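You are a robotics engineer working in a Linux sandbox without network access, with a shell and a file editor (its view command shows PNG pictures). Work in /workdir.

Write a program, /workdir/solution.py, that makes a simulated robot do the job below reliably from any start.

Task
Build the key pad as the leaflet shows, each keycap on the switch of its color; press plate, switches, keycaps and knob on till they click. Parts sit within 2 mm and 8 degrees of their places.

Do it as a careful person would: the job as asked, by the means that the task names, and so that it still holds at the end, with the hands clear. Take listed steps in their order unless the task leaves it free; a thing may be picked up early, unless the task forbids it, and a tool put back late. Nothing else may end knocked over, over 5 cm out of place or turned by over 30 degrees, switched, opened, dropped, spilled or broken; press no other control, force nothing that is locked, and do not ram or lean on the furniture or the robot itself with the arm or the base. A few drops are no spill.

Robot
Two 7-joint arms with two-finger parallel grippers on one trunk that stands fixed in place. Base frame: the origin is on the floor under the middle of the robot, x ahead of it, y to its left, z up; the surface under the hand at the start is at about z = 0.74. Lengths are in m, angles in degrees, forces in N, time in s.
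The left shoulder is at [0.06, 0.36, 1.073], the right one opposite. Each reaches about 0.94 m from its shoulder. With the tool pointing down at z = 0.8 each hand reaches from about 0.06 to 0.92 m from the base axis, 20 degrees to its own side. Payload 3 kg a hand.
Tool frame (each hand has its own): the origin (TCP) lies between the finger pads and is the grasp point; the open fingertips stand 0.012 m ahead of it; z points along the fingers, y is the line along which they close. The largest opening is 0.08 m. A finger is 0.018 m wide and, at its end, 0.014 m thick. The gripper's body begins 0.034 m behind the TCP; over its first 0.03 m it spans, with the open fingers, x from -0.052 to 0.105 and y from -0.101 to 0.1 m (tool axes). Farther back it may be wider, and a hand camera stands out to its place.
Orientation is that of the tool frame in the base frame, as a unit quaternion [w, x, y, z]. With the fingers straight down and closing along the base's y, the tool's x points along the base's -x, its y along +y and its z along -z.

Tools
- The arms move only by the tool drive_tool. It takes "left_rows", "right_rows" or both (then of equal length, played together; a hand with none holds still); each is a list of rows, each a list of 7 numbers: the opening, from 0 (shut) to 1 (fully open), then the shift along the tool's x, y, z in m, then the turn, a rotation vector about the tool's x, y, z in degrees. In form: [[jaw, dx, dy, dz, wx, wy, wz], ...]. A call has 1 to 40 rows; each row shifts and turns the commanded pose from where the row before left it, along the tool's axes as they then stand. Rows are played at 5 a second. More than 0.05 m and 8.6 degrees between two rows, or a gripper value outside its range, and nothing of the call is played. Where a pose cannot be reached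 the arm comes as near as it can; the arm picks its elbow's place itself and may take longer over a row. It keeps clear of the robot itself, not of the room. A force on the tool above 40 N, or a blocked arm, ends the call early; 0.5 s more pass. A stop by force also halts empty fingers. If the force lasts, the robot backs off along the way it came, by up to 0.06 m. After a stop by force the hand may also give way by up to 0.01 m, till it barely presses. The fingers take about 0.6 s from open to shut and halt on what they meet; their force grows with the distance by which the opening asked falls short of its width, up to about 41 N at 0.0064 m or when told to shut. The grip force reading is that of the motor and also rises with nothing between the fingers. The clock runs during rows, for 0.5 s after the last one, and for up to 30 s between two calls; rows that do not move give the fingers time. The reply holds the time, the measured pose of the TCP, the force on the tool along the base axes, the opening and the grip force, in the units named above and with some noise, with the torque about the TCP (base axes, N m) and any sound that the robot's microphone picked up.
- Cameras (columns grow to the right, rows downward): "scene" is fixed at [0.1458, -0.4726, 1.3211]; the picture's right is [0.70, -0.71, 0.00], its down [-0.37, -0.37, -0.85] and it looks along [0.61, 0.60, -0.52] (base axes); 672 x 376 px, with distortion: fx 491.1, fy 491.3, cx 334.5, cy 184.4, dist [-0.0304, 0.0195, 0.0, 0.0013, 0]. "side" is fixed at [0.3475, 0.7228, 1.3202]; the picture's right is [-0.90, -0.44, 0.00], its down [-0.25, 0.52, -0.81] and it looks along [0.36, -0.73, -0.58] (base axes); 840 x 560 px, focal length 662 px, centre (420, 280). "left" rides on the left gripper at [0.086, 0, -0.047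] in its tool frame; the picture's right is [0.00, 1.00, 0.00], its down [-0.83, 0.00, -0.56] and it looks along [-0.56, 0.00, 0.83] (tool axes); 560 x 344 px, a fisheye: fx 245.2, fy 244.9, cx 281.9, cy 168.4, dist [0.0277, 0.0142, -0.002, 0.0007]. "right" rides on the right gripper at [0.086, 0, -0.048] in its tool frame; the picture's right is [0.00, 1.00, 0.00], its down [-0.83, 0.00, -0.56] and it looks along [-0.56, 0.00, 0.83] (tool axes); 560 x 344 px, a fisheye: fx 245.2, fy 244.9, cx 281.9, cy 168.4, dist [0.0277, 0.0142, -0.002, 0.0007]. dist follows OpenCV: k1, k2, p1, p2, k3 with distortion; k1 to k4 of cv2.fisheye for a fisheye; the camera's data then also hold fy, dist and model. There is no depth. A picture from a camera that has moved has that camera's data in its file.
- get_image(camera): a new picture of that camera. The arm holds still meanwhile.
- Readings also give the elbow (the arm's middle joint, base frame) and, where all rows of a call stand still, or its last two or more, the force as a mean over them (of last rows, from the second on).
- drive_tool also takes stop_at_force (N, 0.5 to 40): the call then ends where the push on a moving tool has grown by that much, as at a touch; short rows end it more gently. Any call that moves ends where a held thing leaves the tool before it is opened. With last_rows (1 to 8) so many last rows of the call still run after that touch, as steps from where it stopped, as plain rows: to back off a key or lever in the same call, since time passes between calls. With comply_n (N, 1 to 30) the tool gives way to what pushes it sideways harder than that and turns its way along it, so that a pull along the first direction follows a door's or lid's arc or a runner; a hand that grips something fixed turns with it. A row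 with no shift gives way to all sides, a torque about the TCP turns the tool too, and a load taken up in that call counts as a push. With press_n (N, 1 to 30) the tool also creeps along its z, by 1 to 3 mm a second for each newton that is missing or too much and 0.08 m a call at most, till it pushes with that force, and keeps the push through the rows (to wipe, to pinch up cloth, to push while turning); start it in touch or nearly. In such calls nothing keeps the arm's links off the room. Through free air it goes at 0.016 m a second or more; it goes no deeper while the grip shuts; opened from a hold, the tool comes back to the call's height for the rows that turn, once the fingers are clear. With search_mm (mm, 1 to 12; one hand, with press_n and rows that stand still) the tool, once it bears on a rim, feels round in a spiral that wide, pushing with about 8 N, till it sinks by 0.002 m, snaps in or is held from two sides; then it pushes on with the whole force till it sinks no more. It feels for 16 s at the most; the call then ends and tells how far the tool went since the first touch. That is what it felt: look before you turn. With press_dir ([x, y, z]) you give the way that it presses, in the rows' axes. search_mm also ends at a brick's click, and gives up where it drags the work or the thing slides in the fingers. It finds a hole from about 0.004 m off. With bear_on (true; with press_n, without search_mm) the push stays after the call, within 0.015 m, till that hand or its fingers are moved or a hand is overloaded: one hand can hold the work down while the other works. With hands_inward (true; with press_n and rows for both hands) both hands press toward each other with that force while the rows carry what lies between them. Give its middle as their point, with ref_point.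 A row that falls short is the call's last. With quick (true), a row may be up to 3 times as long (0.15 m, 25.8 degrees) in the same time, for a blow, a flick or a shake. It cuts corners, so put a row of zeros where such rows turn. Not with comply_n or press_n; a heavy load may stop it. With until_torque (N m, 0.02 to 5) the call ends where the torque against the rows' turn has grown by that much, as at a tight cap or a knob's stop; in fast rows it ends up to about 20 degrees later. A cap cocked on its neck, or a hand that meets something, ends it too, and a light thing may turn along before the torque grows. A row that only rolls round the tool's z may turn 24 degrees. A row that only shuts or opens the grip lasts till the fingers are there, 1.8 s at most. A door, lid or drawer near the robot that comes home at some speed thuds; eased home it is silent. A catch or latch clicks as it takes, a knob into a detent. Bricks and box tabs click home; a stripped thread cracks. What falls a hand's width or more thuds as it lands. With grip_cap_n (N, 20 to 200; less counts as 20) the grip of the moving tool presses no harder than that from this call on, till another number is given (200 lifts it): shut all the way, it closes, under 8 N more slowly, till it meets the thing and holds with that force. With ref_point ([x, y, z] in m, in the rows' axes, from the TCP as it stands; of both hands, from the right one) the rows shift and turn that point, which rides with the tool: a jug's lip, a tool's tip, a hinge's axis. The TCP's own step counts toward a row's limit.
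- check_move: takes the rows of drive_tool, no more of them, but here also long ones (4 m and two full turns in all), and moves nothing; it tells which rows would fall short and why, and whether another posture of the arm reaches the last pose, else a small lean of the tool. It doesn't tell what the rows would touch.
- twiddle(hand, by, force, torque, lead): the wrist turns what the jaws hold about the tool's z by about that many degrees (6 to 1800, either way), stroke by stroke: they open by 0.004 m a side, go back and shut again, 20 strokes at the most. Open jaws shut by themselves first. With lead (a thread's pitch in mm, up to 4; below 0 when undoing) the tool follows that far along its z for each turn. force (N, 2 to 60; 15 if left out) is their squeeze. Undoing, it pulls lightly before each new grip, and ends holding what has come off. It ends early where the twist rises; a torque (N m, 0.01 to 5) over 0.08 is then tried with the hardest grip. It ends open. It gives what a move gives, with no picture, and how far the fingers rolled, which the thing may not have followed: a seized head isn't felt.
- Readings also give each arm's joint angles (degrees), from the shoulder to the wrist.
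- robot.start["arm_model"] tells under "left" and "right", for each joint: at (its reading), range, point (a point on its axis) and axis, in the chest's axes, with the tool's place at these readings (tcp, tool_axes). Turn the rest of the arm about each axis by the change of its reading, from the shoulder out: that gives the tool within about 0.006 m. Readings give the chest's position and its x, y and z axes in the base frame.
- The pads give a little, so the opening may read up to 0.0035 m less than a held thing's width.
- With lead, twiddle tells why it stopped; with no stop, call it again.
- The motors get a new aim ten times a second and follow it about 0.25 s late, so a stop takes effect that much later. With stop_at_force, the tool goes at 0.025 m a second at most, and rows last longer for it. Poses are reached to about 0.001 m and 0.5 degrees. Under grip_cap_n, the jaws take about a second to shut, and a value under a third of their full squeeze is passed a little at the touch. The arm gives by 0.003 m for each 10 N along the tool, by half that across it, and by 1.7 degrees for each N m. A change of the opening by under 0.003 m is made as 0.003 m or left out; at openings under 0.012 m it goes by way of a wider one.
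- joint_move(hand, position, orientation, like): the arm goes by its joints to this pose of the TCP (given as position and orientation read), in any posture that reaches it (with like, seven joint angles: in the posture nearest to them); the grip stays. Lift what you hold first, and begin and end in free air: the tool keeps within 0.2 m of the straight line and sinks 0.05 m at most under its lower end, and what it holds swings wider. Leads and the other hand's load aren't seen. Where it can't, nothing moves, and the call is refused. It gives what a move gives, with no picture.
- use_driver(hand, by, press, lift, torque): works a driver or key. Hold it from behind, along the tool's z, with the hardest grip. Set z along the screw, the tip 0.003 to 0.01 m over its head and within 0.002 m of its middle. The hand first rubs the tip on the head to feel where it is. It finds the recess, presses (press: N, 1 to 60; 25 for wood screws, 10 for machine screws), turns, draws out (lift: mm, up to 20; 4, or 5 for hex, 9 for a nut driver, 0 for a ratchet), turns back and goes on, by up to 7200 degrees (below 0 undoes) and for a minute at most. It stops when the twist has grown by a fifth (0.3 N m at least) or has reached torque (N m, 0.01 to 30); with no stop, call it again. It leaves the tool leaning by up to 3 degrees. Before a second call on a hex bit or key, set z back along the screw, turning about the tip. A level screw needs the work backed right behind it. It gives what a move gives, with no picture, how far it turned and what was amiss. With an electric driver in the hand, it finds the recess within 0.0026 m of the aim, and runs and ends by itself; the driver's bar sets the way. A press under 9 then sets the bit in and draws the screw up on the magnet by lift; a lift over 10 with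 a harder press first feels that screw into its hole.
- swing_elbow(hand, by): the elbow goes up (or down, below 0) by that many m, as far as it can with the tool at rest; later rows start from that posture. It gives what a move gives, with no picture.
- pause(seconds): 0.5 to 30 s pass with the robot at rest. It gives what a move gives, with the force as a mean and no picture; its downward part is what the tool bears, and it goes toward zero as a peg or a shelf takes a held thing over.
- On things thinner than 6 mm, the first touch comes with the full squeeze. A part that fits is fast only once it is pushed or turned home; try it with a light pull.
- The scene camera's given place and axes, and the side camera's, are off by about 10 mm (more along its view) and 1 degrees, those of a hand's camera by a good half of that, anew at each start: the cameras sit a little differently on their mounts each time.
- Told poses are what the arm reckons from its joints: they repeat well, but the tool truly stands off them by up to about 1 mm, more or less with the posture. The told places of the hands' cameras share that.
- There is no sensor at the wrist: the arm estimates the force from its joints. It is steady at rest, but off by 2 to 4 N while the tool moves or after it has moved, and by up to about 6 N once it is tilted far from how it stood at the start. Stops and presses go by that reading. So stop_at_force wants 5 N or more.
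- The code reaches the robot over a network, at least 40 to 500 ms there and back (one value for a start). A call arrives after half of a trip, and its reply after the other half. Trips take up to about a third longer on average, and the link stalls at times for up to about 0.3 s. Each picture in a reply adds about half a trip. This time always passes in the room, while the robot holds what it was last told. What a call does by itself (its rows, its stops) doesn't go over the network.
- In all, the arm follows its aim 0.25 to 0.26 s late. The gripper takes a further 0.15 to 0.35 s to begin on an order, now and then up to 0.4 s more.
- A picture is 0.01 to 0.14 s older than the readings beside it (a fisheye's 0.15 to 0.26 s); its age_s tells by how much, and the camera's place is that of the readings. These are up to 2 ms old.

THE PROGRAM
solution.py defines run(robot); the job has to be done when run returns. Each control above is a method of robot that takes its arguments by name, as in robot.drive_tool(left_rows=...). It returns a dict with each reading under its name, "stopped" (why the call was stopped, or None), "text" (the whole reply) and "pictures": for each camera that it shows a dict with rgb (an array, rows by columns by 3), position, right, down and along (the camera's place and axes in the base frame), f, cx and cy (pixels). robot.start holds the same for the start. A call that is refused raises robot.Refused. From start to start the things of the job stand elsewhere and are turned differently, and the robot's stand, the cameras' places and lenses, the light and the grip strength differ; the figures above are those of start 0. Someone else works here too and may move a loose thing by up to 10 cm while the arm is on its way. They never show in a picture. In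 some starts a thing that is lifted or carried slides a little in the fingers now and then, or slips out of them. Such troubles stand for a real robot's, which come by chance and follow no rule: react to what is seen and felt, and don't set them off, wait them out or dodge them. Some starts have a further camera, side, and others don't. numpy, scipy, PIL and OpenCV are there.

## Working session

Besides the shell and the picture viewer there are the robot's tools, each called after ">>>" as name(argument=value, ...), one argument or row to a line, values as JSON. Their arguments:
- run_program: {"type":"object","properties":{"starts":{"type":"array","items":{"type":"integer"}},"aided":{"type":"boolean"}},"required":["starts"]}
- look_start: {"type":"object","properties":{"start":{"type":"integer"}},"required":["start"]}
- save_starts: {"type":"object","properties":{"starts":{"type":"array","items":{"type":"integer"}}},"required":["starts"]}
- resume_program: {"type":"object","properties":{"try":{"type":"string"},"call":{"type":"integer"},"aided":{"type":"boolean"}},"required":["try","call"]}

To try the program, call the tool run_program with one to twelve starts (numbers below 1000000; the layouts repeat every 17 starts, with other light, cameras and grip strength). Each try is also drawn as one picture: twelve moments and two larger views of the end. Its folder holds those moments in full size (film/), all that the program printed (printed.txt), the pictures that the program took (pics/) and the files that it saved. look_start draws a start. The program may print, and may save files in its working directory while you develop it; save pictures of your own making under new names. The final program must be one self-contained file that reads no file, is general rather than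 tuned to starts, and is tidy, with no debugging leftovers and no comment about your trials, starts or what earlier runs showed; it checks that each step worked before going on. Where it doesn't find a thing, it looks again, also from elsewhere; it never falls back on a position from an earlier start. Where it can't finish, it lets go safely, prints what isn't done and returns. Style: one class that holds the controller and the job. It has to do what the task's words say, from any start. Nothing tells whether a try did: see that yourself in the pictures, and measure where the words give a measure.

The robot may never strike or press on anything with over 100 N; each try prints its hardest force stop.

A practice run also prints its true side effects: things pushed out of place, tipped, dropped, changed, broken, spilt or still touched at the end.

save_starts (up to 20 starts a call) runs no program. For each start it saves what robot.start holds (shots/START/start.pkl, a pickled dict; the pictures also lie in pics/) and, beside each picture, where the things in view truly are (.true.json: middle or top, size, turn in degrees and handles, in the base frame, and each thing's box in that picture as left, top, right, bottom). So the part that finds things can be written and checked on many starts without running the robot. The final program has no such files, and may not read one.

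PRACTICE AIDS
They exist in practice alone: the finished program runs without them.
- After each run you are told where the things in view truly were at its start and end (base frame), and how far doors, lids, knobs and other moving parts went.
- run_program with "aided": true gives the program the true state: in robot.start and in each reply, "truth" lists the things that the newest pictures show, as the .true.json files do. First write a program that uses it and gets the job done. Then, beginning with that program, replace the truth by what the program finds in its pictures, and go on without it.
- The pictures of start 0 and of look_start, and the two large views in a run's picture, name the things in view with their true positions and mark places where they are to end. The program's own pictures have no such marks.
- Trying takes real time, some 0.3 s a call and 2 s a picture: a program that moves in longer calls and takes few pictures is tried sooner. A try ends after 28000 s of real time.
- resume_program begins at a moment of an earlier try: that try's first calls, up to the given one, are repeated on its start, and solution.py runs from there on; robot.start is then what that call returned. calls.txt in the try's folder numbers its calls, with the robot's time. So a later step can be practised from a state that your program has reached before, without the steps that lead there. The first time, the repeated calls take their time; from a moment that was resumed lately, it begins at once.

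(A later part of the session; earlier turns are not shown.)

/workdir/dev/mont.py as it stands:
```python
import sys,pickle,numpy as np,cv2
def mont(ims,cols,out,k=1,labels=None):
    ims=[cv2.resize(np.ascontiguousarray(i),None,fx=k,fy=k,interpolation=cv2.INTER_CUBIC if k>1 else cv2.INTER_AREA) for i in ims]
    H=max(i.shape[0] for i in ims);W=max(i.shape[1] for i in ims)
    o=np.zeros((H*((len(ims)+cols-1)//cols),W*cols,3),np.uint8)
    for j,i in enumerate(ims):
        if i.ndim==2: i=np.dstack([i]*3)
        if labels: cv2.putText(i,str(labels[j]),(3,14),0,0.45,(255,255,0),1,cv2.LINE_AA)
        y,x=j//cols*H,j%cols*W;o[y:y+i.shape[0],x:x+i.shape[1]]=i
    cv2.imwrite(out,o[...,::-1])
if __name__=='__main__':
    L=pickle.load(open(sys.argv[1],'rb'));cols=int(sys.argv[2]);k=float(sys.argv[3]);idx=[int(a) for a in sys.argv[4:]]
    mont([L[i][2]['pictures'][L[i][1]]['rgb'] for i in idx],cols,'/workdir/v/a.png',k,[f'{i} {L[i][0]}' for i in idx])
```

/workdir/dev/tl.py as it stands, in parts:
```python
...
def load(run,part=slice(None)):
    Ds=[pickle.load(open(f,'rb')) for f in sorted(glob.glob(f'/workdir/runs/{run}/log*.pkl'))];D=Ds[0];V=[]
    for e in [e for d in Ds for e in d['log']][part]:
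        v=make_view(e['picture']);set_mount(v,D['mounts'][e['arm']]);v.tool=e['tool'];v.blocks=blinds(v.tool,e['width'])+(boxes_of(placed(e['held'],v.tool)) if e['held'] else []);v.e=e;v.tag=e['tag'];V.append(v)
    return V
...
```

```bash
cd /workdir && cat dev/tr.sh; cat dev/logged.py; ls runs | tail -30; cat dev/x56.py
```

```text
#!/bin/bash
# tr.sh run [from-call] [lines] [m]  (m: with motion lines)
f=/workdir/runs/$1/trace.txt
awk -v a=${2:-0} '{ if ($1 ~ /^[0-9]+$/) on=($1>=a); if (on) print }' $f | if [ -z "$4" ]; then grep -v ' \. [lr] '; else cat; fi | grep -v '< plan_grip' | sed -E 's/ +/ /g' | cut -c1-190 | head -${3:-40}


import pickle,time,traceback,functools
np.set_printoptions(suppress=True,linewidth=170,precision=2)
def tbody(t):
    n=t['name'];p=np.array(t['centre'],float);R=rot('z',t['yaw'])
    if n=='switch plate': p[2]=t['foot_top_z'][1];return body('plate',p,R)
    if n=='pad circuit board': p[2]-=.0098;return body('board',p,R)
    p[2]=t['foot_top_z'][0]
    if n=='pad base': return body('base',p,R)
    if n=='volume knob': return body('knob',p,R)
    return body(n.split()[1],p,R,n.split()[0])
def show(b,tag=''): print('  ',tag,b.name,b.p*1e3,'yaw %.1f tilt %.1f score %.2f'%(yaw_of(b.R),tilt_of(b.R),b.score),flush=True)
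class Spy:
    def __init__(s,robot,owner): s.r=robot;s.o=owner;s.start=robot.start;s.Refused=robot.Refused;s.n=0
    def __getattr__(s,k):
        def f(**kw):
            r=getattr(s.r,k)(**kw);s.n+=1;s.o.note(r);return r
        return f
class Logged(KeyPadBuilder):
    def __init__(s,robot):
        s.log=[];s.truth={};s.tag='';s.lines=[];s.depth=0;super().__init__(Spy(robot,s));s.note(robot.start)
    def note(s,r):
        for t in r.get('truth',[]) or []: s.truth[tbody(t).name]=t
    def say(s,*a):
        s.lines.append('%4d %4d %5.0f '%(s.robot.n,len(s.log),s.readings['t'])+'  '*s.depth+' '.join(map(str,a)))
    def state(s): return pickle.loads(pickle.dumps(dict(things=s.things,held=s.arm.held,pad=s.pad,colours=s.colours,todo=s.todo,arms={a.name:(a.mount,a.level,a.jaw) for a in s.arms},builder=s.builder.name,arm=s.arm.name,readings={k:v for k,v in s.readings.items() if k!='pictures'})))
    def look(s):
        r=s.call('get_image',camera=s.arm.name);pic=r['pictures'][s.arm.name]
        s.log.append(dict(tag=s.tag,picture=pic,tool=s.tool(),width=s.width(),mount=s.arm.mount.copy(),truth=dict(s.truth),t=s.readings['t'],call=s.robot.n,**s.state()))
        return s.hand_view(pic)
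    def play(s,poses,rest,**kw):
        try: return super().play(poses,rest,**kw)
        finally:
            r=s.readings;h=[l[:40] for l in r['text'].splitlines() if l.startswith('heard')]
            s.say('.',s.arm.name[0],len(poses),s.tool().p*1e3,'F',s.force().round(1),'w%.1f'%(s.width()*1e3),h or '',(r['stopped'] or '')[:60])
    def call(s,control,**kw):
        r=super().call(control,**kw)
        if control not in('drive_tool','get_image'): s.say('*',control,kw.get('hand'),np.array(s.readings[s.arm.name+'_joint angles']).round(),'->',np.array(r[s.arm.name+'_joint angles']).round(),(np.array(r[s.arm.name+'_position'])-s.tool().p)*1e3)
        return r
    def attempt(s,step,*a):
        import io,contextlib
        with contextlib.redirect_stdout(io.StringIO()) as o: r=super().attempt(step,*a)
        o=o.getvalue()
        if step!=s.recover:
            s.same=s.same+1 if o and o==s.last else 0;s.last=o
        if o and not s.same: print(s.robot.n,o.replace('Trouble: the ','').strip())
        if s.same>3 or s.robot.n>s.cap: raise KeyError('repeats')
        return r
    same=0;last='';cap=1400
    def save(s):
        for k in range(0,max(len(s.log),1),40): pickle.dump(dict(log=s.log[k:k+40],mounts={a.name:a.mount for a in s.arms}),open('log%02d.pkl'%(k//40),'wb'))
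        open('trace.txt','w').write('\n'.join(s.lines)+'\n')
def brief(x):
    if isinstance(x,Record) and hasattr(x,'kind'): return '<%s %s y%.1f t%.1f s%.2f>'%(x.name,x.p*1e3,yaw_of(x.R),tilt_of(x.R),x.score)
    if isinstance(x,Record) and hasattr(x,'span'): return '<grip %s sq%d c%.1f o%.1f %s y%.0f l%.0f>'%(x.arm.name,x.square,x.cost,x.span*1e3,x.pose.p*1e3,yaw_and_lean(x.pose.R)[0],180-tilt_of(x.pose.R))
    if isinstance(x,Record): return getattr(x,'name','<>')
    if isinstance(x,(list,tuple)): return '['+', '.join(map(brief,x))+']'
    if callable(x): return 'f'
    if isinstance(x,float): return '%.4g'%x
    if isinstance(x,np.ndarray): return str(x*1e3)
    return str(x)
def traced(name):
    f=getattr(KeyPadBuilder,name)
    def g(s,*a,**k):
        quiet=name in('plan_grip','plan_drop','track','match','check_hold','scan','is_seated','plan_drag','plan_shove')
        if not quiet: s.say('>',name,brief(a));s.tag=name
        s.depth+=1;t0=time.process_time()
        try: r=f(s,*a,**k)
        except Exception as e: s.depth-=1;s.say('!',name,repr(e));raise
        s.depth-=1;extra=''
        if name in('track','locate','calibrate'): extra=brief(s.things[a[0]])
        if name=='calibrate': extra+=' mount %s %s'%(s.arm.mount[:3]*1e3,np.degrees(s.arm.mount[3:]))
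        if name=='scan': extra=''.join('\n'+' '*24+brief(s.things[n])+(' true %s t%d'%((tbody(s.truth[n]).p-s.things[n].p)*1e3,s.truth[n]['tilt']) if n in s.truth else '') for n in r)
        if name in('pick','check_hold'):
            h=s.arm.held;extra=brief(h)
            if name=='check_hold' and h.name in s.truth: extra+=' true %s t%d'%((tbody(s.truth[h.name]).p-s.tool().p)@s.tool().R*1e3,s.truth[h.name]['tilt'])
        if quiet or extra or r is not None: s.say('<',name,a[0] if quiet and a and isinstance(a[0],str) else '',brief(r) if name not in('scan','locate','calibrate','inspect') else '',extra,'(%.1fs)'%(time.process_time()-t0))
        return r
    return g
for _n in 'survey match track locate calibrate read_leaflet scan inspect hunt plan_grip plan_drop pick take set_down push press feel_in check_hold line_up insert is_seated drag shove plan_shove plan_drag move_base make_room finish recover review centre_board correct_height'.split():
    if hasattr(KeyPadBuilder,_n): setattr(Logged,_n,traced(_n))
074_start16
074_start19
074_start2
074_start25
074_start26
074_start8
075_start20
075_start21
075_start24
075_start26
075_start28
075_start30
075_start31
075_start32
075_start35
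075_start40
076_start20
076_start21
076_start24
076_start26
076_start35
076_start8
077_start13
077_start16
077_start20
077_start21
077_start24
077_start26
077_start3
077_start35
def boff(s):
    T=s.truth;return (np.array(T['board']['centre'])-T['base']['centre'])@rot('z',T['board']['yaw'])*1e3
def shot(s,tag):
    s.arm.jaw=0;s.locate('plate',heading(s.things['plate'].p-s.arm.shoulder))
    for sw in(90,0):
        pad=s.things['plate'];P=pad.p+pad.R@np.array([-13,0,0])*MM;ob=s.obstacles()
        poses=[body('tool',P-pointing(yaw_of(pad.R)+sw+k)@np.array([50,0,38])*MM,pointing(yaw_of(pad.R)+sw+k)) for k in(0,180)]
        pose=min(poses,key=lambda p:(not s.is_free(p,ob),norm(turn_of(p.R.T@s.tool().R))))
        if s.is_free(pose,ob): s.travel(pose);s.tag='m%d %s'%(sw,tag);s.look()
def run(robot):
    s=Logged(robot);s.cap=700;c=np.random.default_rng(int(robot.start['left_position'][0]*1e6))
    try:
        s.survey();any(s.attempt(s.prepare) for _ in range(3));s.read_leaflet();s.orient()
        s.todo=["board","plate","knob"]
        while 'plate' in s.todo and s.robot.n<250: s.attempt(s.advance,s.todo[0])
        shot(s,'first')
        while not s.arm.held and s.robot.n<350: s.attempt(s.advance,'knob')
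        # tip it over
        pose=s.plan_drop();ob=s.obstacles()
        for lean in(46,-35,40):
            p=body('tool',pose.p+28*MM*UP,pointing(yaw_and_lean(pose.R)[0])@rot('y',lean))
            if s.is_free(p,ob): break
        s.travel(p);s.shift(-c.uniform(8,16)*MM*UP);held=placed(s.arm.held,s.tool());s.arm.held=None;s.set_jaw(.04);s.shift(30*MM*UP)
        s.things['knob']=body('knob',[*held.p[:2],TABLE+3*MM]);s.look();n0=s.robot.n;tilts=[]
        while s.todo and s.spent['knob']<PATIENCE:
            s.spent['knob']+=1;s.attempt(s.advance,'knob');tilts.append(int(s.truth['knob']['tilt']))
        print('lean',lean,'tilts',tilts,'calls',s.robot.n-n0,s.todo)
        if not s.todo: s.use(s.builder);shot(s,'last')
    except KeyError as e: print('ABORT',e) if 'repeats' in str(e) else traceback.print_exc(limit=-3)
    except Exception: traceback.print_exc(limit=-2)
    finally: s.save()
```

```bash
cd /workdir && sed -n 1,140p src/a_geom.py
```

```text
"""Builds the key pad: circuit board, plate, six switches, six keycaps and the knob.

Lengths are in metres; angles are in degrees unless they are parts of a rotation vector.
A body's frame has z up and its origin in the middle of its underside; for the board and
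the plate it lies in the top face, with x toward the knob.
"""
from collections import Counter
from copy import copy
from itertools import product
from types import SimpleNamespace as Record

import cv2
import numpy as np
from scipy.signal import fftconvolve
from scipy.spatial.transform import Rotation

MM = 1e-3
UP = np.array([0.0, 0.0, 1.0])
TOOL_DOWN = np.diag([-1.0, 1.0, -1.0])

# The kit.
KEYS = np.array([[x, y, 0] for y in (15, -15) for x in (-39, -13, 13)]) * MM
SHAFT = np.array([46, 0, 0]) * MM
POSTS = np.array([[x, y, 0] for x in (-59, 59) for y in (-22, 22)]) * MM
# Stacked tapers: (width at the foot, width at the top, z of the foot, z of the top), in mm.
TAPERS = {"switch": [(15.6, 15.6, 5.0, 6.0), (14.8, 12.4, 6.0, 11.0)],
          "keycap": [(18.0, 18.0, 0.0, 5.0), (18.0, 14.5, 5.0, 9.9)]}
# The switch's black housing and its white stem, likewise.
HOUSING, STEM = (12.6, 13.8, 0.0, 5.0), (4.4, 4.4, 11.0, 15.0)
HEART = {"switch": 8 * MM, "keycap": 5 * MM, "knob": 8.2 * MM}
# The colours: lowest hue, highest hue, least saturation.
HUES = {"red": (-25, 11, 0.22), "orange": (11, 35, 0.31), "yellow": (35, 75, 0.31), "green": (85, 165, 0.28),
        "blue": (200, 248, 0.18), "purple": (248, 330, 0.14)}
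# In mm: the base's length, width, height and fillet; the width and height of the brass on its posts,
# bare and with the board on; the knob's top radius, height and side radius; a tray's size.
BASE_SHAPE = (146.0, 73.9, 14.5, 5.7)
FLANGE, COLLAR = (11.3, 17.8), (8.0, 20.0)
KNOB_SHAPE = (10.3, 16.0, 10.4)
TRAY_SHAPE = (209.2, 179.2, 9.2)
TABLE = 0.74
LEAFLET_LEAN = np.radians(30)

# Where to look for things: the middle of the table, the span round it and the step.
ROOM = (np.array([0.68, 0, TABLE]), (0.36, 0.6), 3 * MM)
LEVELS = {"leaflet": 0, "base": 0, "board": 15 * MM, "plate": 19 * MM}

# For each kind of part, in mm: its width between the fingers; the z of its widest place; how far
# beyond that the fingertips may go when it is to be fitted; the z of its seat over the base's
# underside; how high over the seat it is clear of it; and how high over it it has found its way in.
FITS = {kind: Record(width=width * MM, waist=waist * MM, depths=np.array(depths) * MM, seat=seat * MM,
                     clear=clear * MM, caught=caught * MM)
        for kind, width, waist, depths, seat, clear, caught in (
            ("board", 58, -1, (3.6, 2.6, 1.6, -0.7), 20, 15, 1.7),
            ("plate", 58, -1.5, (4.5, 3.5, 2.5, -0.5), 25, 11, 3.2),
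            ("switch", 15.6, 5.5, (-1.3,), 20, 7.5, 2.4),
            ("keycap", 18, 3.5, (1.4,), 31.6, 7, 2.6),
            ("knob", 20.8, 8, (2.0, 0.0, -3.0), 29, 14.5, 10.2))}

# The robot: fingertips beyond the TCP, widest opening, longest span from shoulder to wrist.
TIP = 12.3 * MM
OPENING = 0.08
PINCH = 16 * MM
SQUEEZE = 4.5 * MM
STRETCH = 0.702
LEANS = (-28, 46)
ROLL = 15
PARK = np.array([0.56, 0.52, 1.08])
# The most steps that are spent on one part.
PATIENCE = 30


# ---------------------------------------------------------------------------- geometry

def rot(axis, degrees):
    return Rotation.from_euler(axis, degrees, degrees=True).as_matrix()


def turn(vector):
    return Rotation.from_rotvec(vector).as_matrix()


def turn_of(matrix):
    return Rotation.from_matrix(matrix).as_rotvec()


def yaw_of(matrix):
    return heading(matrix[:, 0])


def heading(way):
    return np.degrees(np.arctan2(way[1], way[0]))


def tilt_of(matrix):
    return np.degrees(np.arccos(np.clip(matrix[2, 2], -1, 1)))


def wrap(degrees, period=360):
    return (degrees + period / 2) % period - period / 2


def norm(v):
    return np.linalg.norm(v, axis=-1)


def unit(v):
    return v / (norm(v)[..., None] + 1e-12)


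def body(kind, p, R=np.eye(3), colour=None):
    """A thing with a pose. Its load is what is fixed to it, given in its frame."""
    return Record(kind=kind, p=np.array(p, float), R=np.array(R, float), colour=colour, score=0.0, edges=0, load=[],
                  name=f"{colour} {kind}" if colour else kind)


def placed(thing, frame):
    """A copy of a body that is given in a frame, in the axes that the frame is given in."""
    return body(thing.kind, frame.p + frame.R @ thing.p, frame.R @ thing.R, thing.colour)


def relative(thing, frame):
    """A copy of a body, given in a frame."""
    return body(thing.kind, (thing.p - frame.p) @ frame.R, frame.R.T @ thing.R, thing.colour)


def raised(pose, height):
    return body(pose.kind, pose.p + height * UP, pose.R, pose.colour)


def with_load(thing):
    return [thing] + [placed(part, thing) for part in thing.load]


def slab(x, y, z0, z1, at=(0, 0)):
    return (at[0] - x, at[1] - y, z0), (at[0] + x, at[1] + y, z1)


# The boxes (mm) that a body fills.
BULK = {"table": [slab(1500, 1500, -100, 0)],
        "tray": [slab(104.6, 89.6, 0, 4)] + [slab(2.3, 89.6, 0, 9.2, (s * 102.3, 0)) for s in (-1, 1)]
```

```bash
cd /workdir && grep -n -E "feel_in|> insert|> press|> push|> centre|> take|> finish" runs/077_start21/trace.txt | head -20; dev/tr.sh 077_start21 55 110 m
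```

```text
34:  30   11    55 > take [board]
54:  42   14    76 > insert []
64:  48   16    86   > feel_in [<tool [ 636.76 -224.21  766.81] y172.1 t179.7 s0.00>, False]
70:  53   16    98   < feel_in  True  (0.0s)
73:  55   16   102 > take [board]
82:  59   18   106   > finish [board]
83:  59   18   106 > take [plate]
105:  73   21   129 > insert []
115:  79   23   140   > feel_in [<tool [ 636.62 -224.69  769.39] y172.5 t179.9 s0.00>, False]
120:  83   23   149   < feel_in  True  (0.0s)
123:  85   23   153 > take [plate]
143:  97   26   170 > insert []
151: 101   28   176   > feel_in [<tool [ 642.89 -226.07  769.21] y172.4 t179.9 s0.00>, False]
165: 114   28   207   < feel_in  False  (0.1s)
169: 115   28   209 > insert []
182: 123   32   221   > feel_in [<tool [ 642.8  -226.26  768.37] y172.6 t179.7 s0.00>, False]
195: 135   32   250   < feel_in  False  (0.1s)
199: 136   32   252 > insert []
207: 140   34   258   > feel_in [<tool [ 642.4  -226.07  767.28] y172.7 t179.6 s0.00>, False]
221: 153   34   289   < feel_in  False  (0.1s)
 55 16 102 . r 5 [ 636.6 -224.7 794.3] F [-1.1 -0.2 -0.7] w62.9 
 55 16 102 > take [board]
 55 16 102 > locate [board, -7.633]
 56 16 104 . r 3 [ 643.8 -260. 844.1] F [-1.5 0.1 0.9] w79.9 
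 57 17 104 < match board <board [ 637.43 -225.14 758.8 ] y-7.6 t0.2 s1.00> (0.5s)
 58 17 106 . r 3 [ 651.3 -191.6 844. ] F [-1.7 -0.6 1.8] w79.9 
 59 18 106 < track board True <board [ 637.92 -225.03 758.29] y-7.7 t0.2 s0.99> (0.0s)
 59 18 106 < locate <board [ 637.92 -225.03 758.29] y-7.7 t0.2 s0.99> (0.6s)
 59 18 106 < is_seated board True (0.0s)
 59 18 106 > finish [board]
 59 18 106 > take [plate]
 59 18 106 > locate [plate, 89.04]
 60 18 110 . r 16 [ 739.8 -397.2 873.4] F [-1.1 0.5 1.1] w79.9 
 61 18 112 . r 2 [ 740.9 -396.1 842.8] F [-0.2 -0.2 0.2] w79.9 
 62 19 112 < match plate <plate [ 705.25 -406.22 758.17] y89.1 t0.1 s1.00> (0.3s)
 63 19 114 . r 4 [ 670.6 -395.8 843. ] F [-0.4 0.6 0.4] w79.9 
 64 20 114 < track plate True <plate [ 705.25 -406.26 758.12] y89.0 t0.1 s0.99> (0.0s)
 64 20 114 < locate <plate [ 705.25 -406.26 758.12] y89.0 t0.1 s0.99> (0.4s)
 64 20 114 < is_seated plate False (0.0s)
 64 20 114 > pick [plate, <grip right sq1 c0.5 o66.0 [ 705.25 -406.26 764.42] y89 l0>, [<>, <>]]
 65 20 116 . r 3 [ 704.5 -406.6 796.8] F [-0.5 0.4 1.7] w65.9 
 67 21 119 . r 5 [ 705.9 -407. 777.1] F [-0.6 -0.3 2.3] w65.9 
 68 21 120 . r 1 [ 704.9 -405.7 775.7] F [-0.3 -0.6 1.9] w65.9 
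 69 21 121 . r 1 [ 705.5 -406.6 777. ] F [-0.3 0. 2.1] w65.9 
 70 21 124 . r 7 [ 705.2 -406.5 763.7] F [-1.1 -0.6 2.8] w65.9 
 71 21 126 . r 0 [ 705.2 -406.6 763.8] F [-1. -0.6 2.8] w57.7 
 72 21 128 . r 5 [ 704.5 -406.8 787.1] F [-0.7 0.4 0.1] w57.7 
 73 21 129 . r 0 [ 704.5 -406.8 786.9] F [-0.6 0.5 0.3] w57.3 
 73 21 129 < pick None <plate [-0.36 -0. 5.68] y180.0 t179.7 s0.00> (0.1s)
 73 21 129 > insert []
 73 21 129 > line_up []
 74 21 134 . r 18 [ 635.1 -324.9 834.4] F [-0. -0.3 0.8] w57.3 
 75 21 134 * swing_elbow right [ 24. 28. -20. 121. 17. 34. -1.] -> [ 24. 28. -20. 121. 17. 34. -1.] [ 0. 0. -0.1]
 76 21 136 . r 4 [ 634.3 -325.5 804. ] F [-0.5 -1. 2. ] w57.3 
 77 22 136 < match base <base [ 638.15 -225.03 738.74] y-7.5 t0.3 s0.84> (0.1s)
 78 22 140 . r 8 [ 637.8 -225.1 805. ] F [-0.9 -2.1 1.5] w57.3 
 79 23 140 < check_hold [<plate [-1.52 -0.13 5.74] y-179.8 t179.6 s0.00>, 0.9821] <plate [-1.52 -0.13 5.74] y-179.8 t179.6 s0.00> true [-1.07 1.22 4. ] t0 (0.1s)
 79 23 140 < track base True <base [ 638.27 -224.93 738.64] y-7.6 t0.4 s0.81> (0.0s)
 79 23 140 < line_up <tool [ 636.62 -224.69 769.39] y172.5 t179.9 s0.00> (0.2s)
 79 23 140 > feel_in [<tool [ 636.62 -224.69 769.39] y172.5 t179.9 s0.00>, False]
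 80 23 142 . r 6 [ 636.7 -224.7 779.8] F [-1. 0.2 2.2] w57.3 
 81 23 144 . r 11 [ 636.2 -224.9 775.1] F [-0.7 -0.5 1.5] w57.3 stopped in row 8 (right hand): the force on the tool changed
 82 23 147 . r 11 [ 636.8 -225.2 773.7] F [-1.4 1.3 1.9] w57.3 
 83 23 149 . r 5 [ 636.9 -225. 772.3] F [-2.1 0.9 2.1] w57.3 stopped in row 6 (right hand): the force on the tool changed
 83 23 149 < feel_in True (0.0s)
 84 23 151 . r 0 [ 637. -225. 772.3] F [-2.1 0.9 2.3] w63.6 
 85 23 153 . r 5 [ 636.8 -224.8 800. ] F [-1.4 -0.8 -0.9] w63.6 
 85 23 153 > take [plate]
 85 23 153 > locate [plate, -7.723]
 86 23 154 . r 3 [ 642.9 -261.9 851.7] F [-0.4 0.5 -0.8] w79.5 
 87 24 154 < match plate <plate [ 638.7 -225.32 765.75] y-7.8 t1.9 s0.98> (0.3s)
 88 24 157 . r 4 [ 654.3 -191.4 850.8] F [-0.7 -0.5 0.6] w79.5 
 89 25 157 < track plate True <plate [ 638.47 -225.39 766.02] y-7.7 t1.6 s0.96> (0.0s)
 89 25 157 < locate <plate [ 638.47 -225.39 766.02] y-7.7 t1.6 s0.96> (0.3s)
 89 25 157 < is_seated plate False (0.0s)
 89 25 157 > pick [plate, <grip right sq1 c2.5 o66.0 [ 638.27 -225.37 773.32] y-8 l2>, [<>, <>]]
 90 25 159 . r 3 [ 638.5 -225.3 806.1] F [-0.3 -0.1 1.9] w65.5 
 92 26 161 . r 5 [ 638.5 -225.1 784.6] F [-0.4 -0.1 3. ] w65.5 
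 93 26 162 . r 1 [ 638.7 -225.3 785.7] F [-0.4 -0. 2.3] w65.5 
 94 26 165 . r 7 [ 638.4 -225.4 772.3] F [0.8 1.3 1.4] w65.5 
 95 26 167 . r 0 [ 638.4 -225.3 772.4] F [0.9 1.3 1.5] w57.7 
 96 26 169 . r 5 [ 638.1 -225.8 796.1] F [-1. 0.5 -1.8] w57.7 
 97 26 170 . r 0 [ 638.1 -225.8 796. ] F [-1. 0.5 -1.8] w57.3 
 97 26 170 < pick None <plate [ 0.11 -0. 6.37] y180.0 t180.0 s0.00> (0.1s)
 97 26 170 > insert []
 97 26 170 > line_up []
 98 26 173 . r 8 [ 634.3 -324.9 803.7] F [-0.2 0.6 -0. ] w57.3 
 99 27 173 < match base <base [ 642.2 -226.17 738.09] y-7.1 t0.6 s0.75> (0.1s)
 100 27 176 . r 8 [ 643.1 -226.5 804.8] F [-1.4 -1.9 0.7] w57.3 
 101 28 176 < check_hold [<plate [ 0.51 -0.47 6.02] y179.9 t179.7 s0.00>, 0.9633] <plate [ 0.51 -0.47 6.02] y179.9 t179.7 s0.00> true [1.11 0.32 3.82] t1 (0.1s)
 101 28 176 < track base True <base [ 642.31 -226.32 738.18] y-7.5 t0.3 s0.65> (0.0s)
 101 28 176 < line_up <tool [ 642.89 -226.07 769.21] y172.4 t179.9 s0.00> (0.2s)
 101 28 176 > feel_in [<tool [ 642.89 -226.07 769.21] y172.4 t179.9 s0.00>, False]
 102 28 178 . r 6 [ 643.1 -226.7 779.5] F [-0.6 -0.5 1.3] w57.3 
 103 28 180 . r 1 [ 642.3 -226. 780.5] F [ 0.1 -0.6 0.9] w57.3 
 104 28 182 . r 12 [ 643.1 -225.5 776.7] F [-0.6 -0.2 2.5] w57.3 stopped in row 8 (right hand): the force on the tool changed
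 105 28 185 . r 11 [ 643.4 -226. 776.6] F [-0.6 -0.5 5.1] w57.3 
 106 28 186 . r 8 [ 643.2 -226. 776.6] F [-1.4 0.3 3.1] w57.3 stopped in row 4 (right hand): the force on the tool changed
 107 28 189 . r 11 [ 643.2 -226.2 776.5] F [-0.9 -0.9 4.5] w57.3 
 108 28 190 . r 8 [ 642.9 -226.2 776.5] F [-1.2 0.1 1.6] w57.3 stopped in row 3 (right hand): the force on the tool changed
 109 28 195 . r 19 [ 643.4 -226. 776.2] F [ 1.3 -0.7 3.8] w57.3 
 110 28 197 . r 8 [ 643.1 -226.1 776.2] F [-0.3 -0.8 2.5] w57.3 stopped in row 4 (right hand): the force on the tool changed
 111 28 201 . r 19 [ 643.1 -225.7 775.9] F [ 1.1 -0.9 4. ] w57.3 
 112 28 203 . r 7 [ 642.8 -225.8 775.9] F [ 0. -0.3 1.3] w57.3 stopped in row 4 (right hand): the force on the tool changed
 113 28 206 . r 11 [ 643.5 -226. 776.1] F [-0.3 -1.9 4.7] w57.3 
 114 28 207 . r 8 [ 643.2 -225.8 776. ] F [-0.8 -1.1 2.9] w57.3 stopped in row 4 (right hand): the force on the tool changed
 114 28 207 < feel_in False (0.1s)
 114 28 207 ! insert RuntimeError("the plate doesn't go in")
 114 28 207 > recover []
 115 28 209 . r 5 [ 643.1 -225.8 801.3] F [ 0.2 0. -1.6] w57.3 
 115 28 209 > insert []
 115 28 209 > line_up []
 116 28 212 . r 8 [ 664.8 -128.9 803.3] F [-1.3 -0.9 -0.3] w57.3 
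 117 29 212 < match base <base [ 642.06 -226.03 737.82] y-7.9 t0.2 s0.71> (0.1s)
 118 29 215 . r 8 [ 642.7 -225.4 803.9] F [-0.5 0.9 0.8] w57.3 
 119 30 215 < check_hold [<plate [0.12 0.17 5.66] y-179.8 t179.8 s0.00>, 0.9821] <plate [0.12 0.17 5.66] y-179.8 t179.8 s0.00> true [0.88 1.31 3.9 ] t0 (0.1s)
 119 30 215 < track base False <base [ 642.06 -226.03 737.82] y-7.9 t0.2 s0.71> (0.0s)
 120 30 218 . r 8 [ 638.6 -326.5 801.8] F [-0.7 1.3 0.4] w57.3 
 121 31 218 < match base <base [ 642.28 -226.31 738.19] y-7.3 t0.4 s0.74> (0.1s)
 122 31 221 . r 8 [ 641.8 -226.4 804.1] F [0.4 1. 0.7] w57.3 
 123 32 221 < check_hold [<plate [ 0.3 -0.16 5.25] y-179.9 t179.6 s0.00>, 0.9732] <plate [ 0.3 -0.16 5.25] y-179.9 t179.6 s0.00> true [0.81 0.32 4.11] t0 (0.1s)
 123 32 221 < track base True <base [ 642.42 -226.27 738.13] y-7.5 t0.3 s0.66> (0.0s)
 123 32 221 < line_up <tool [ 642.8 -226.26 768.37] y172.6 t179.7 s0.00> (0.5s)
 123 32 221 > feel_in [<tool [ 642.8 -226.26 768.37] y172.6 t179.7 s0.00>, False]
 124 32 223 . r 6 [ 643. -226.8 779. ] F [-0.5 -0.1 1.3] w57.3 
 125 32 225 . r 11 [ 643.1 -226.8 776.2] F [-0.2 0.2 2. ] w57.3 stopped in row 7 (right hand): the force on the tool changed
 126 32 228 . r 11 [ 644.1 -227. 776. ] F [0.2 1. 3.7] w57.3 
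 127 32 230 . r 8 [ 643.6 -226.8 776. ] F [-1.1 1.8 0.9] w57.3 stopped in row 4 (right hand): the force on the tool changed
 128 32 233 . r 11 [ 643.6 -227. 775.8] F [-0.6 -1. 3.5] w57.3 
 129 32 234 . r 8 [ 643. -227. 775.7] F [-1.3 0. 0.7] w57.3 stopped in row 4 (right hand): the force on the tool changed
```

```bash
cd /workdir/dev && cat t_dith.py; cat tl.py | head -60; cat > t_seq.py <<'EOF'
import sys
from tl import *
for run in sys.argv[1:]:
    L=load(run)
    log=L['log'] if isinstance(L,dict) else L
    print(run)
    for k,e in enumerate(log[:40]):
        T=e['truth']
        if 'board' in T and 'base' in T:
            b,s=T['board'],T['base']
            print(k,e['call'],e['tag'],np.round(np.array(b['centre'])*1e3),b['yaw'],b['tilt'],b['foot_top_z'],'| base',np.round(np.array(s['centre'])*1e3),s['yaw'],'| plate',np.round(np.array(T['plate']['centre'])*1e3) if 'plate' in T else '',T['plate']['tilt'] if 'plate' in T else '')
EOF
python3 t_seq.py 077_start21 077_start20 | sed -n '14,34p;56,80p'
```

```text
import sys,pickle,glob,numpy as np
from tl import *
for run in sys.argv[1:]:
    logs=sum([pickle.load(open(f,'rb'))['log'] for f in sorted(glob.glob(f'/workdir/runs/{run}/log*.pkl'))],[])
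    seen={}
    for k,l in enumerate(logs):
        T=l['truth']
        if 'base' not in T or 'board' not in T or l['pad']!='plate' or l['tag'] not in('line_up','locate'): continue
        def f(n): return np.array(T[n]['centre'])*1e3
        o=(f('board')-f('base'))@rot('z',T['board']['yaw'])
        if o[2]<15.5: print('   jump at',l['todo'][:1],o.round(1));break
        seen[k]=o
    if seen: print(run,len(seen),np.mean(list(seen.values()),0).round(2))
"""dev helpers: load the sources, draw overlays"""
import sys,pickle,glob,json,time
sys.path.insert(0,'/workdir/dev')
from mont import mont
open('/workdir/v/all.py','w').write(''.join(open(_f).read() for _f in sorted(glob.glob('/workdir/src/[a-y]_*.py'))));exec(compile(''.join(open(_f).read() for _f in sorted(glob.glob('/workdir/src/[a-y]_*.py'))),'/workdir/v/all.py','exec'))
np.set_printoptions(suppress=True,linewidth=170,precision=3)
def logview(e,mount=None):
    tag,h,r=e[:3];v=make_view(r['pictures'][h])
    if mount is not None:set_mount(v,mount)
    if h+'_position' in r:
        q=r[h+'_orientation'];v.tool=body('tool',r[h+'_position'],Rotation.from_quat([q[1],q[2],q[3],q[0]]).as_matrix())
        v.blocks=blinds(v.tool,r[h+'_gripper_width'])
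    return v
def overlay(v,things,k=4,size=None,reach=1.5,gamma=.7):
    things=things if isinstance(things,list) else [things]
    im=cv2.resize((255*v.rgb**gamma).astype(np.uint8),None,fx=k,fy=k,interpolation=cv2.INTER_CUBIC)
    for t in things:
        P,n,q,w=observe(t,v,reach);uv=project(v,P@t.R.T+t.p)
        for a,b,c,m in zip(uv,q,w,n):
            good=abs((a-b)@m)<.8 and c>.2
            cv2.circle(im,tuple(np.round((a+.5)*k-.5).astype(int).tolist()),1,(0,255,255) if good else (255,0,255),-1)
    if size:
        u=(project(v,things[0].p+things[0].R@UP*.007)*k).astype(int);s=int(size*k//2)
        im=np.pad(im,((s,s),(s,s),(0,0)));u=np.clip(u,0,[im.shape[1]-2*s,im.shape[0]-2*s]);im=im[u[1]:u[1]+2*s,u[0]:u[0]+2*s]
    return np.ascontiguousarray(im)
def tbody(t):
    n=t['name'];p=np.array(t['centre'],float);R=rot('z',t['yaw'])
    if n=='switch plate': p[2]=t['foot_top_z'][1];return body('plate',p,R)
    if n=='pad circuit board': p[2]-=.0098;return body('board',p,R)
    p[2]=t['foot_top_z'][0]
    if n=='pad base': return body('base',p,R)
    if n=='volume knob': return body('knob',p,R)
    return body(n.split()[1],p,R,n.split()[0])
M3=np.array([-4.899e-3,-1.869e-3,5.58e-3,*np.radians([-0.304,0.303,-0.637])])
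def rect(v,c,size,cell,z,g=.7):
    n=(np.array(size)/cell).astype(int);X,Y=np.meshgrid(c[0]+(np.arange(n[0])-n[0]/2)*cell,c[1]-(np.arange(n[1])-n[1]/2)*cell)
    uv=project(v,np.dstack([X,Y,X*0+z]));return (255*np.clip(sample(v.rgb,uv),0,1)**g*in_picture(v,uv)[...,None]).astype(np.uint8)
def truths(files):
    T={}
    for f in files:
        for t in json.load(open(f))['things']: T[t['name']]=t
    return T
def start(i):
    s=pickle.load(open(f'/workdir/shots/{i}/start.pkl','rb'));V={}
    for c,p in s['pictures'].items():
        V[c]=logview(('',c,s)) if c in('left','right') else make_view(p)
    return s,V,truths(glob.glob(f'/workdir/shots/{i}/pics/*.true.json'))
def load(run,part=slice(None)):
    Ds=[pickle.load(open(f,'rb')) for f in sorted(glob.glob(f'/workdir/runs/{run}/log*.pkl'))];D=Ds[0];V=[]
    for e in [e for d in Ds for e in d['log']][part]:
        v=make_view(e['picture']);set_mount(v,D['mounts'][e['arm']]);v.tool=e['tool'];v.blocks=blinds(v.tool,e['width'])+(boxes_of(placed(e['held'],v.tool)) if e['held'] else []);v.e=e;v.tag=e['tag'];V.append(v)
    return V
def u8(v): return (v.rgb*255).astype(np.uint8)
RGB=dict(red=(255,0,0),yellow=(200,180,0),blue=(0,80,255),green=(0,150,0),orange=(255,130,0),purple=(150,0,200),k=(0,0,0),gray=(130,130,130),cyan=(0,220,220))
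class Plot:
    def __init__(s,n=380,lim=1):
        s.n=n;s.lim=lim;s.im=np.full((n,n,3),235,np.uint8)
        for r in(.25,.5,.75,1):cv2.circle(s.im,(n//2,n//2),int(r*n/2/lim),(200,200,200))
        for a in range(0,360,30):cv2.line(s.im,(n//2,n//2),(int(n/2*(1+np.cos(np.radians(a)))),int(n/2*(1+np.sin(np.radians(a))))),(200,200,200))
    def scatter(s,x,y,c,**k):Traceback (most recent call last):
  File "/workdir/dev/t_seq.py", line 8, in <module>
    T=e['truth']
      ~^^^^^^^^^
TypeError: 'types.SimpleNamespace' object is not subscriptable
```

```bash
cd /workdir/dev && cat > t_seq.py <<'EOF'
import sys,pickle,glob,numpy as np
for run in sys.argv[1:]:
    import tl
    log=sum([pickle.load(open(f,'rb'))['log'] for f in sorted(glob.glob(f'/workdir/runs/{run}/log*.pkl'))[:1]],[])
    print(run)
    for k,e in enumerate(log[15:34],15):
        T=e['truth']
        if 'board' in T and 'base' in T:
            b,s=T['board'],T['base']
            print(k,e['call'],e['tag'],np.round(np.array(b['centre'])*1e3),b['yaw'],b['tilt'],b['foot_top_z'],'| base',np.round(np.array(s['centre'])*1e3),s['yaw'],'| plate',np.round(np.array(T['plate']['centre'])*1e3) if 'plate' in T else '',T['plate']['tilt'] if 'plate' in T else '')
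EOF
python3 t_seq.py 077_start21 077_start20; cd ..; dev/tr.sh 077_start20 44 120 m | grep -v -E 'match|locate|track' | sed -n 1,75p
```

```text
077_start21
15 48 line_up [ 640. -223.  805.] -7.0 1 [0.793, 0.817] | base [ 637. -224.  754.] 172.0 | plate [ 705. -405.  757.] 0
16 57 locate [ 637. -224.  770.] -7.0 0 [0.758, 0.781] | base [ 637. -224.  754.] 172.0 | plate [ 705. -405.  757.] 0
17 59 locate [ 637. -224.  770.] -7.0 0 [0.758, 0.781] | base [ 637. -224.  754.] 172.0 | plate [ 705. -405.  757.] 0
18 62 locate [ 637. -224.  770.] -7.0 0 [0.758, 0.781] | base [ 637. -224.  754.] 172.0 | plate [ 705. -405.  757.] 0
19 64 locate [ 637. -224.  770.] -7.0 0 [0.758, 0.781] | base [ 637. -224.  754.] 172.0 | plate [ 705. -405.  757.] 0
20 66 pick [ 637. -224.  770.] -7.0 0 [0.758, 0.781] | base [ 637. -224.  754.] 172.0 | plate [ 705. -405.  757.] 0
21 77 line_up [ 637. -224.  770.] -7.0 0 [0.758, 0.781] | base [ 637. -224.  754.] 172.0 | plate [ 635. -325.  798.] 0
22 79 line_up [ 637. -224.  770.] -7.0 0 [0.758, 0.781] | base [ 637. -224.  754.] 172.0 | plate [ 639. -224.  799.] 0
23 87 locate [ 642. -225.  769.] -7.0 0 [0.757, 0.781] | base [ 638. -224.  754.] 173.0 | plate [ 638. -224.  766.] 1
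24 89 locate [ 642. -225.  769.] -7.0 0 [0.757, 0.781] | base [ 638. -224.  754.] 173.0 | plate [ 638. -224.  766.] 1
25 91 pick [ 642. -225.  769.] -7.0 0 [0.757, 0.781] | base [ 638. -224.  754.] 173.0 | plate [ 638. -224.  766.] 1
26 99 line_up [ 642. -225.  769.] -7.0 0 [0.757, 0.781] | base [ 638. -224.  754.] 173.0 | plate [ 633. -324.  797.] 0
27 101 line_up [ 642. -225.  769.] -7.0 0 [0.757, 0.781] | base [ 638. -224.  754.] 173.0 | plate [ 642. -226.  798.] 1
28 117 line_up [ 642. -225.  769.] -7.0 0 [0.757, 0.781] | base [ 638. -224.  754.] 173.0 | plate [ 664. -128.  797.] 0
29 119 line_up [ 642. -225.  769.] -7.0 0 [0.757, 0.781] | base [ 638. -224.  754.] 173.0 | plate [ 642. -224.  798.] 0
30 121 line_up [ 642. -225.  769.] -7.0 0 [0.757, 0.781] | base [ 638. -224.  754.] 173.0 | plate [ 638. -325.  796.] 0
31 123 line_up [ 642. -225.  769.] -7.0 0 [0.757, 0.781] | base [ 638. -224.  754.] 173.0 | plate [ 641. -226.  798.] 0
32 138 line_up [ 642. -225.  769.] -7.0 0 [0.757, 0.781] | base [ 638. -224.  754.] 173.0 | plate [ 638. -325.  798.] 0
33 140 line_up [ 642. -225.  769.] -7.0 0 [0.757, 0.781] | base [ 638. -224.  754.] 173.0 | plate [ 641. -225.  798.] 1
077_start20
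15 47 line_up [719. 118. 805.] -87.0 1 [0.793, 0.818] | base [720. 118. 754.] -87.0 | plate [651. 312. 757.] 0
16 56 locate [721. 117. 770.] -87.0 0 [0.758, 0.781] | base [720. 117. 754.] -87.0 | plate [651. 312. 757.] 0
17 58 locate [721. 117. 770.] -87.0 0 [0.758, 0.781] | base [720. 117. 754.] -87.0 | plate [651. 312. 757.] 0
18 60 locate [721. 117. 770.] -87.0 0 [0.758, 0.781] | base [720. 117. 754.] -87.0 | plate [651. 312. 757.] 0
19 62 locate [721. 117. 770.] -87.0 0 [0.758, 0.781] | base [720. 117. 754.] -87.0 | plate [651. 312. 757.] 0
20 64 pick [721. 117. 770.] -87.0 0 [0.758, 0.781] | base [720. 117. 754.] -87.0 | plate [651. 312. 757.] 0
21 71 line_up [721. 117. 770.] -87.0 0 [0.758, 0.781] | base [720. 117. 754.] -87.0 | plate [621. 103. 796.] 0
22 73 line_up [721. 117. 770.] -87.0 0 [0.758, 0.781] | base [720. 117. 754.] -87.0 | plate [719. 117. 798.] 0
23 84 locate [721. 117. 770.] -87.0 0 [0.758, 0.781] | base [720. 118. 754.] -87.0 | plate [721. 117. 764.] 0
24 86 locate [721. 117. 770.] -87.0 0 [0.758, 0.781] | base [720. 118. 754.] -87.0 | plate [721. 117. 764.] 0
25 147 locate [720. 115. 769.] -87.0 0 [0.757, 0.781] | base [720. 117. 754.] -87.0 | plate [720. 117. 763.] 0
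26 149 locate [720. 115. 769.] -87.0 0 [0.757, 0.781] | base [720. 117. 754.] -87.0 | plate [720. 117. 763.] 0
27 151 m90 first [720. 115. 769.] -87.0 0 [0.757, 0.781] | base [720. 117. 754.] -87.0 | plate [720. 117. 763.] 0
28 154 m0 first [720. 115. 769.] -87.0 0 [0.757, 0.781] | base [720. 117. 754.] -87.0 | plate [720. 117. 763.] 0
29 158 calibrate [720. 115. 769.] -87.0 0 [0.757, 0.781] | base [720. 117. 754.] -87.0 | plate [720. 117. 763.] 0
30 160 calibrate [720. 115. 769.] -87.0 0 [0.757, 0.781] | base [720. 117. 754.] -87.0 | plate [720. 117. 763.] 0
31 163 calibrate [720. 115. 769.] -87.0 0 [0.757, 0.781] | base [720. 117. 754.] -87.0 | plate [720. 117. 763.] 0
32 165 calibrate [720. 115. 769.] -87.0 0 [0.757, 0.781] | base [720. 117. 754.] -87.0 | plate [720. 117. 763.] 0
33 169 calibrate [720. 115. 769.] -87.0 0 [0.757, 0.781] | base [720. 117. 754.] -87.0 | plate [720. 117. 763.] 0
 45 15 79 . l 14 [718.7 118.2 831.9] F [0.7 1.5 0.3] w56.7 
 46 15 81 . l 4 [719. 117.3 802.5] F [ 0.3 -0.5 -0. ] w56.7 
 47 16 81 < check_hold [<board [ 0.66 -1.04 7.53] y179.9 t179.6 s0.00>, 0.9792] <board [ 0.66 -1.04 7.53] y179.9 t179.6 s0.00> true [0.67 0. 7.3 ] t1 (0.1s)
 47 16 81 < line_up <tool [720.08 116.72 767.01] y92.9 t179.9 s0.00> (0.2s)
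 47 16 81 > feel_in [<tool [720.08 116.72 767.01] y92.9 t179.9 s0.00>, False]
 48 16 83 . l 5 [719.6 116.6 782.4] F [-0.1 -0.2 0. ] w56.7 
 49 16 87 . l 18 [720.5 116.4 770.2] F [0.4 1.1 0. ] w56.7 stopped in row 18 (left hand): the force on the tool changed
 50 16 90 . l 11 [720.7 116.2 769. ] F [-0.4 1.9 -0.5] w56.7 
 51 16 92 . l 4 [720.4 116.6 767.4] F [-0.2 0.6 1. ] w56.7 
 52 16 93 . l 1 [720.5 116.4 768. ] F [ 0.2 1.1 -0.7] w56.7 
 52 16 93 < feel_in True (0.0s)
 53 16 95 . l 0 [720.6 116.4 768.1] F [ 0.2 1.1 -0.5] w62.7 
 54 16 97 . l 5 [720. 116.5 796.5] F [-1. -0.4 -0.2] w62.7 
 54 16 97 > take [board]
 55 16 99 . l 3 [685.5 105. 845.2] F [ 0.2 -1. 0.2] w79.6 
 57 17 101 . l 3 [755.1 109.9 844.4] F [-0.4 -0.3 1.6] w79.6 
 58 18 101 < is_seated board True (0.0s)
 58 18 101 > finish [board]
 58 18 101 > take [plate]
 59 18 104 . l 8 [615.3 302.1 844. ] F [-1. 0. 0.5] w79.6 
 61 19 106 . l 3 [685.4 300.2 843.2] F [ 0.2 0.8 -0.8] w79.6 
 62 20 106 < is_seated plate False (0.0s)
 62 20 106 > pick [plate, <grip left sq1 c0.4 o66.0 [650.56 311.15 764.72] y-92 l0>, [<>, <>]]
 63 20 108 . l 3 [650.5 310.7 796.9] F [ 0.4 0.9 -0.4] w65.5 
 65 21 111 . l 5 [650.3 311.1 776.5] F [1.1 0. 0.6] w65.5 
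 66 21 113 . l 7 [650.3 310.7 765. ] F [-0.5 -0.5 0.6] w65.5 
 67 21 115 . l 0 [650.3 310.7 765.2] F [-0.5 -0.5 0.6] w57.5 
 68 21 117 . l 5 [650.4 311.1 788.7] F [-0.7 0.8 0.1] w57.5 
 69 21 119 . l 0 [650.4 311.1 788.6] F [-0.4 0.9 0.2] w57.2 
 69 21 119 < pick None <plate [0.44 0. 6.69] y180.0 t179.9 s0.00> (0.1s)
 69 21 119 > insert []
 69 21 119 > line_up []
 70 21 123 . l 16 [621. 101.8 804.2] F [ 0.3 0.4 -1. ] w57.2 
 72 22 126 . l 8 [718.4 116.3 805.8] F [-0. 0.9 -0.4] w57.2 
 73 23 126 < check_hold [<plate [ 0.11 -0.75 6.77] y179.9 t179.9 s0.00>, 0.7615] <plate [ 0.11 -0.75 6.77] y179.9 t179.9 s0.00> true [0.68 0.61 5.8 ] t0 (0.1s)
 73 23 126 < line_up <tool [720.27 116.65 771.01] y92.8 t179.5 s0.00> (0.2s)
 73 23 126 > feel_in [<tool [720.27 116.65 771.01] y92.8 t179.5 s0.00>, False]
 74 23 128 . l 5 [720.9 116.8 782. ] F [0.1 0.7 1. ] w57.2 
 75 23 130 . l 1 [720.2 116. 782.1] F [0.2 0.8 0.8] w57.2 
 76 23 131 . l 1 [720. 117.4 781.8] F [-0. -0. 0.2] w57.2 
 77 23 132 . l 1 [719.2 116.8 781.7] F [-0. 0.5 0.1] w57.2 
 78 23 133 . l 1 [720.8 116.8 781.5] F [ 0.3 0.5 -0.2] w57.2 
 79 23 136 . l 11 [720.7 116.2 772.2] F [ 0.6 0.2 -0.2] w57.2 
 80 23 138 . l 1 [720.4 116.2 773. ] F [ 1. 0. -1.1] w57.2 
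 80 23 138 < feel_in True (0.0s)
 81 23 139 . l 0 [720.5 116.2 773. ] F [ 1. -0.1 -0.9] w63.2 
 82 23 141 . l 5 [720.9 116.3 801.2] F [ 0.2 -0. -0.3] w63.2 
 82 23 141 > take [plate]
 83 23 143 . l 3 [685. 104.8 850.7] F [0.7 0.4 0.2] w80.1 
 85 24 145 . l 4 [755.1 109.3 850.2] F [-0.3 0.4 0.7] w80.1 
 86 25 145 < is_seated plate True (0.0s)
 86 25 145 > finish [plate]
 86 25 145 > press [<plate [720.04 116.7 764.73] y-87.0 t0.3 s0.99>]
 87 25 148 . l 3 [720.2 116. 796.6] F [0.3 0.9 0.4] w0.0 
 88 25 150 . l 4 [720.1 117.3 780.8] F [ 0.2 -0. 0.6] w0.0 
 89 25 151 . l 1 [720. 115.9 781. ] F [-0. -0.1 0.8] w0.0 
 90 25 152 . l 1 [720.7 116.8 780.8] F [ 0.1 -0.7 0.7] w0.0 
 91 25 153 . l 1 [718.9 116.7 780.8] F [ 0.3 -0.6 0.4] w0.0 
 92 25 154 . l 1 [720.6 116.8 780.8] F [-0.1 -1. 0.8] w0.0 
 92 25 154 > push [<tool [720.04 116.7 776.53] y93.0 t180.0 s0.00>, 1]
 93 25 155 . l 0 [720.5 116.8 780.9] F [-0.1 -1.1 0.6] w0.0 
 94 25 156 . l 1 [720.6 116.7 779.8] F [-0.1 -0.7 0.5] w0.0 
 95 25 158 . l 1 [720.5 116.8 778.7] F [ 0.1 -0.6 1. ] w0.0 
 96 25 159 . l 1 [720.5 116.8 778.1] F [ 0.7 -0.2 1.1] w0.0 
 97 25 160 . l 1 [720.3 117. 778.1] F [ 0.9 -0.8 3.7] w0.0 
 98 25 161 . l 1 [720.6 116.9 778.1] F [ 0. -0. 4.2] w0.0 
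 99 25 162 . l 1 [720.6 116.8 778. ] F [-1.8 0.6 6.3] w0.0 
 100 25 164 . l 1 [720.6 116.5 778.2] F [-0.7 -0.5 8.2] w0.0 
 101 25 165 . l 1 [720.6 116.5 778.1] F [-2.4 0.5 11.4] w0.0 
 102 25 166 . l 1 [720.6 116.5 778.1] F [-1.4 1.6 12.8] w0.0 
 103 25 167 . l 1 [720.7 116.5 778.1] F [-1.6 -0.5 14. ] w0.0 
 104 25 168 . l 1 [720.7 116.5 778. ] F [-2.5 -0.2 15.8] w0.0 
 105 25 170 . l 1 [720.6 116.5 778. ] F [ 1.8 -1.1 14.8] w0.0 
 106 25 171 . l 1 [720.6 116.6 778. ] F [ 0.8 -0.7 16.6] w0.0 
 107 25 172 . l 1 [720.6 116.6 777.9] F [-0.2 -0.3 18.5] w0.0 
```

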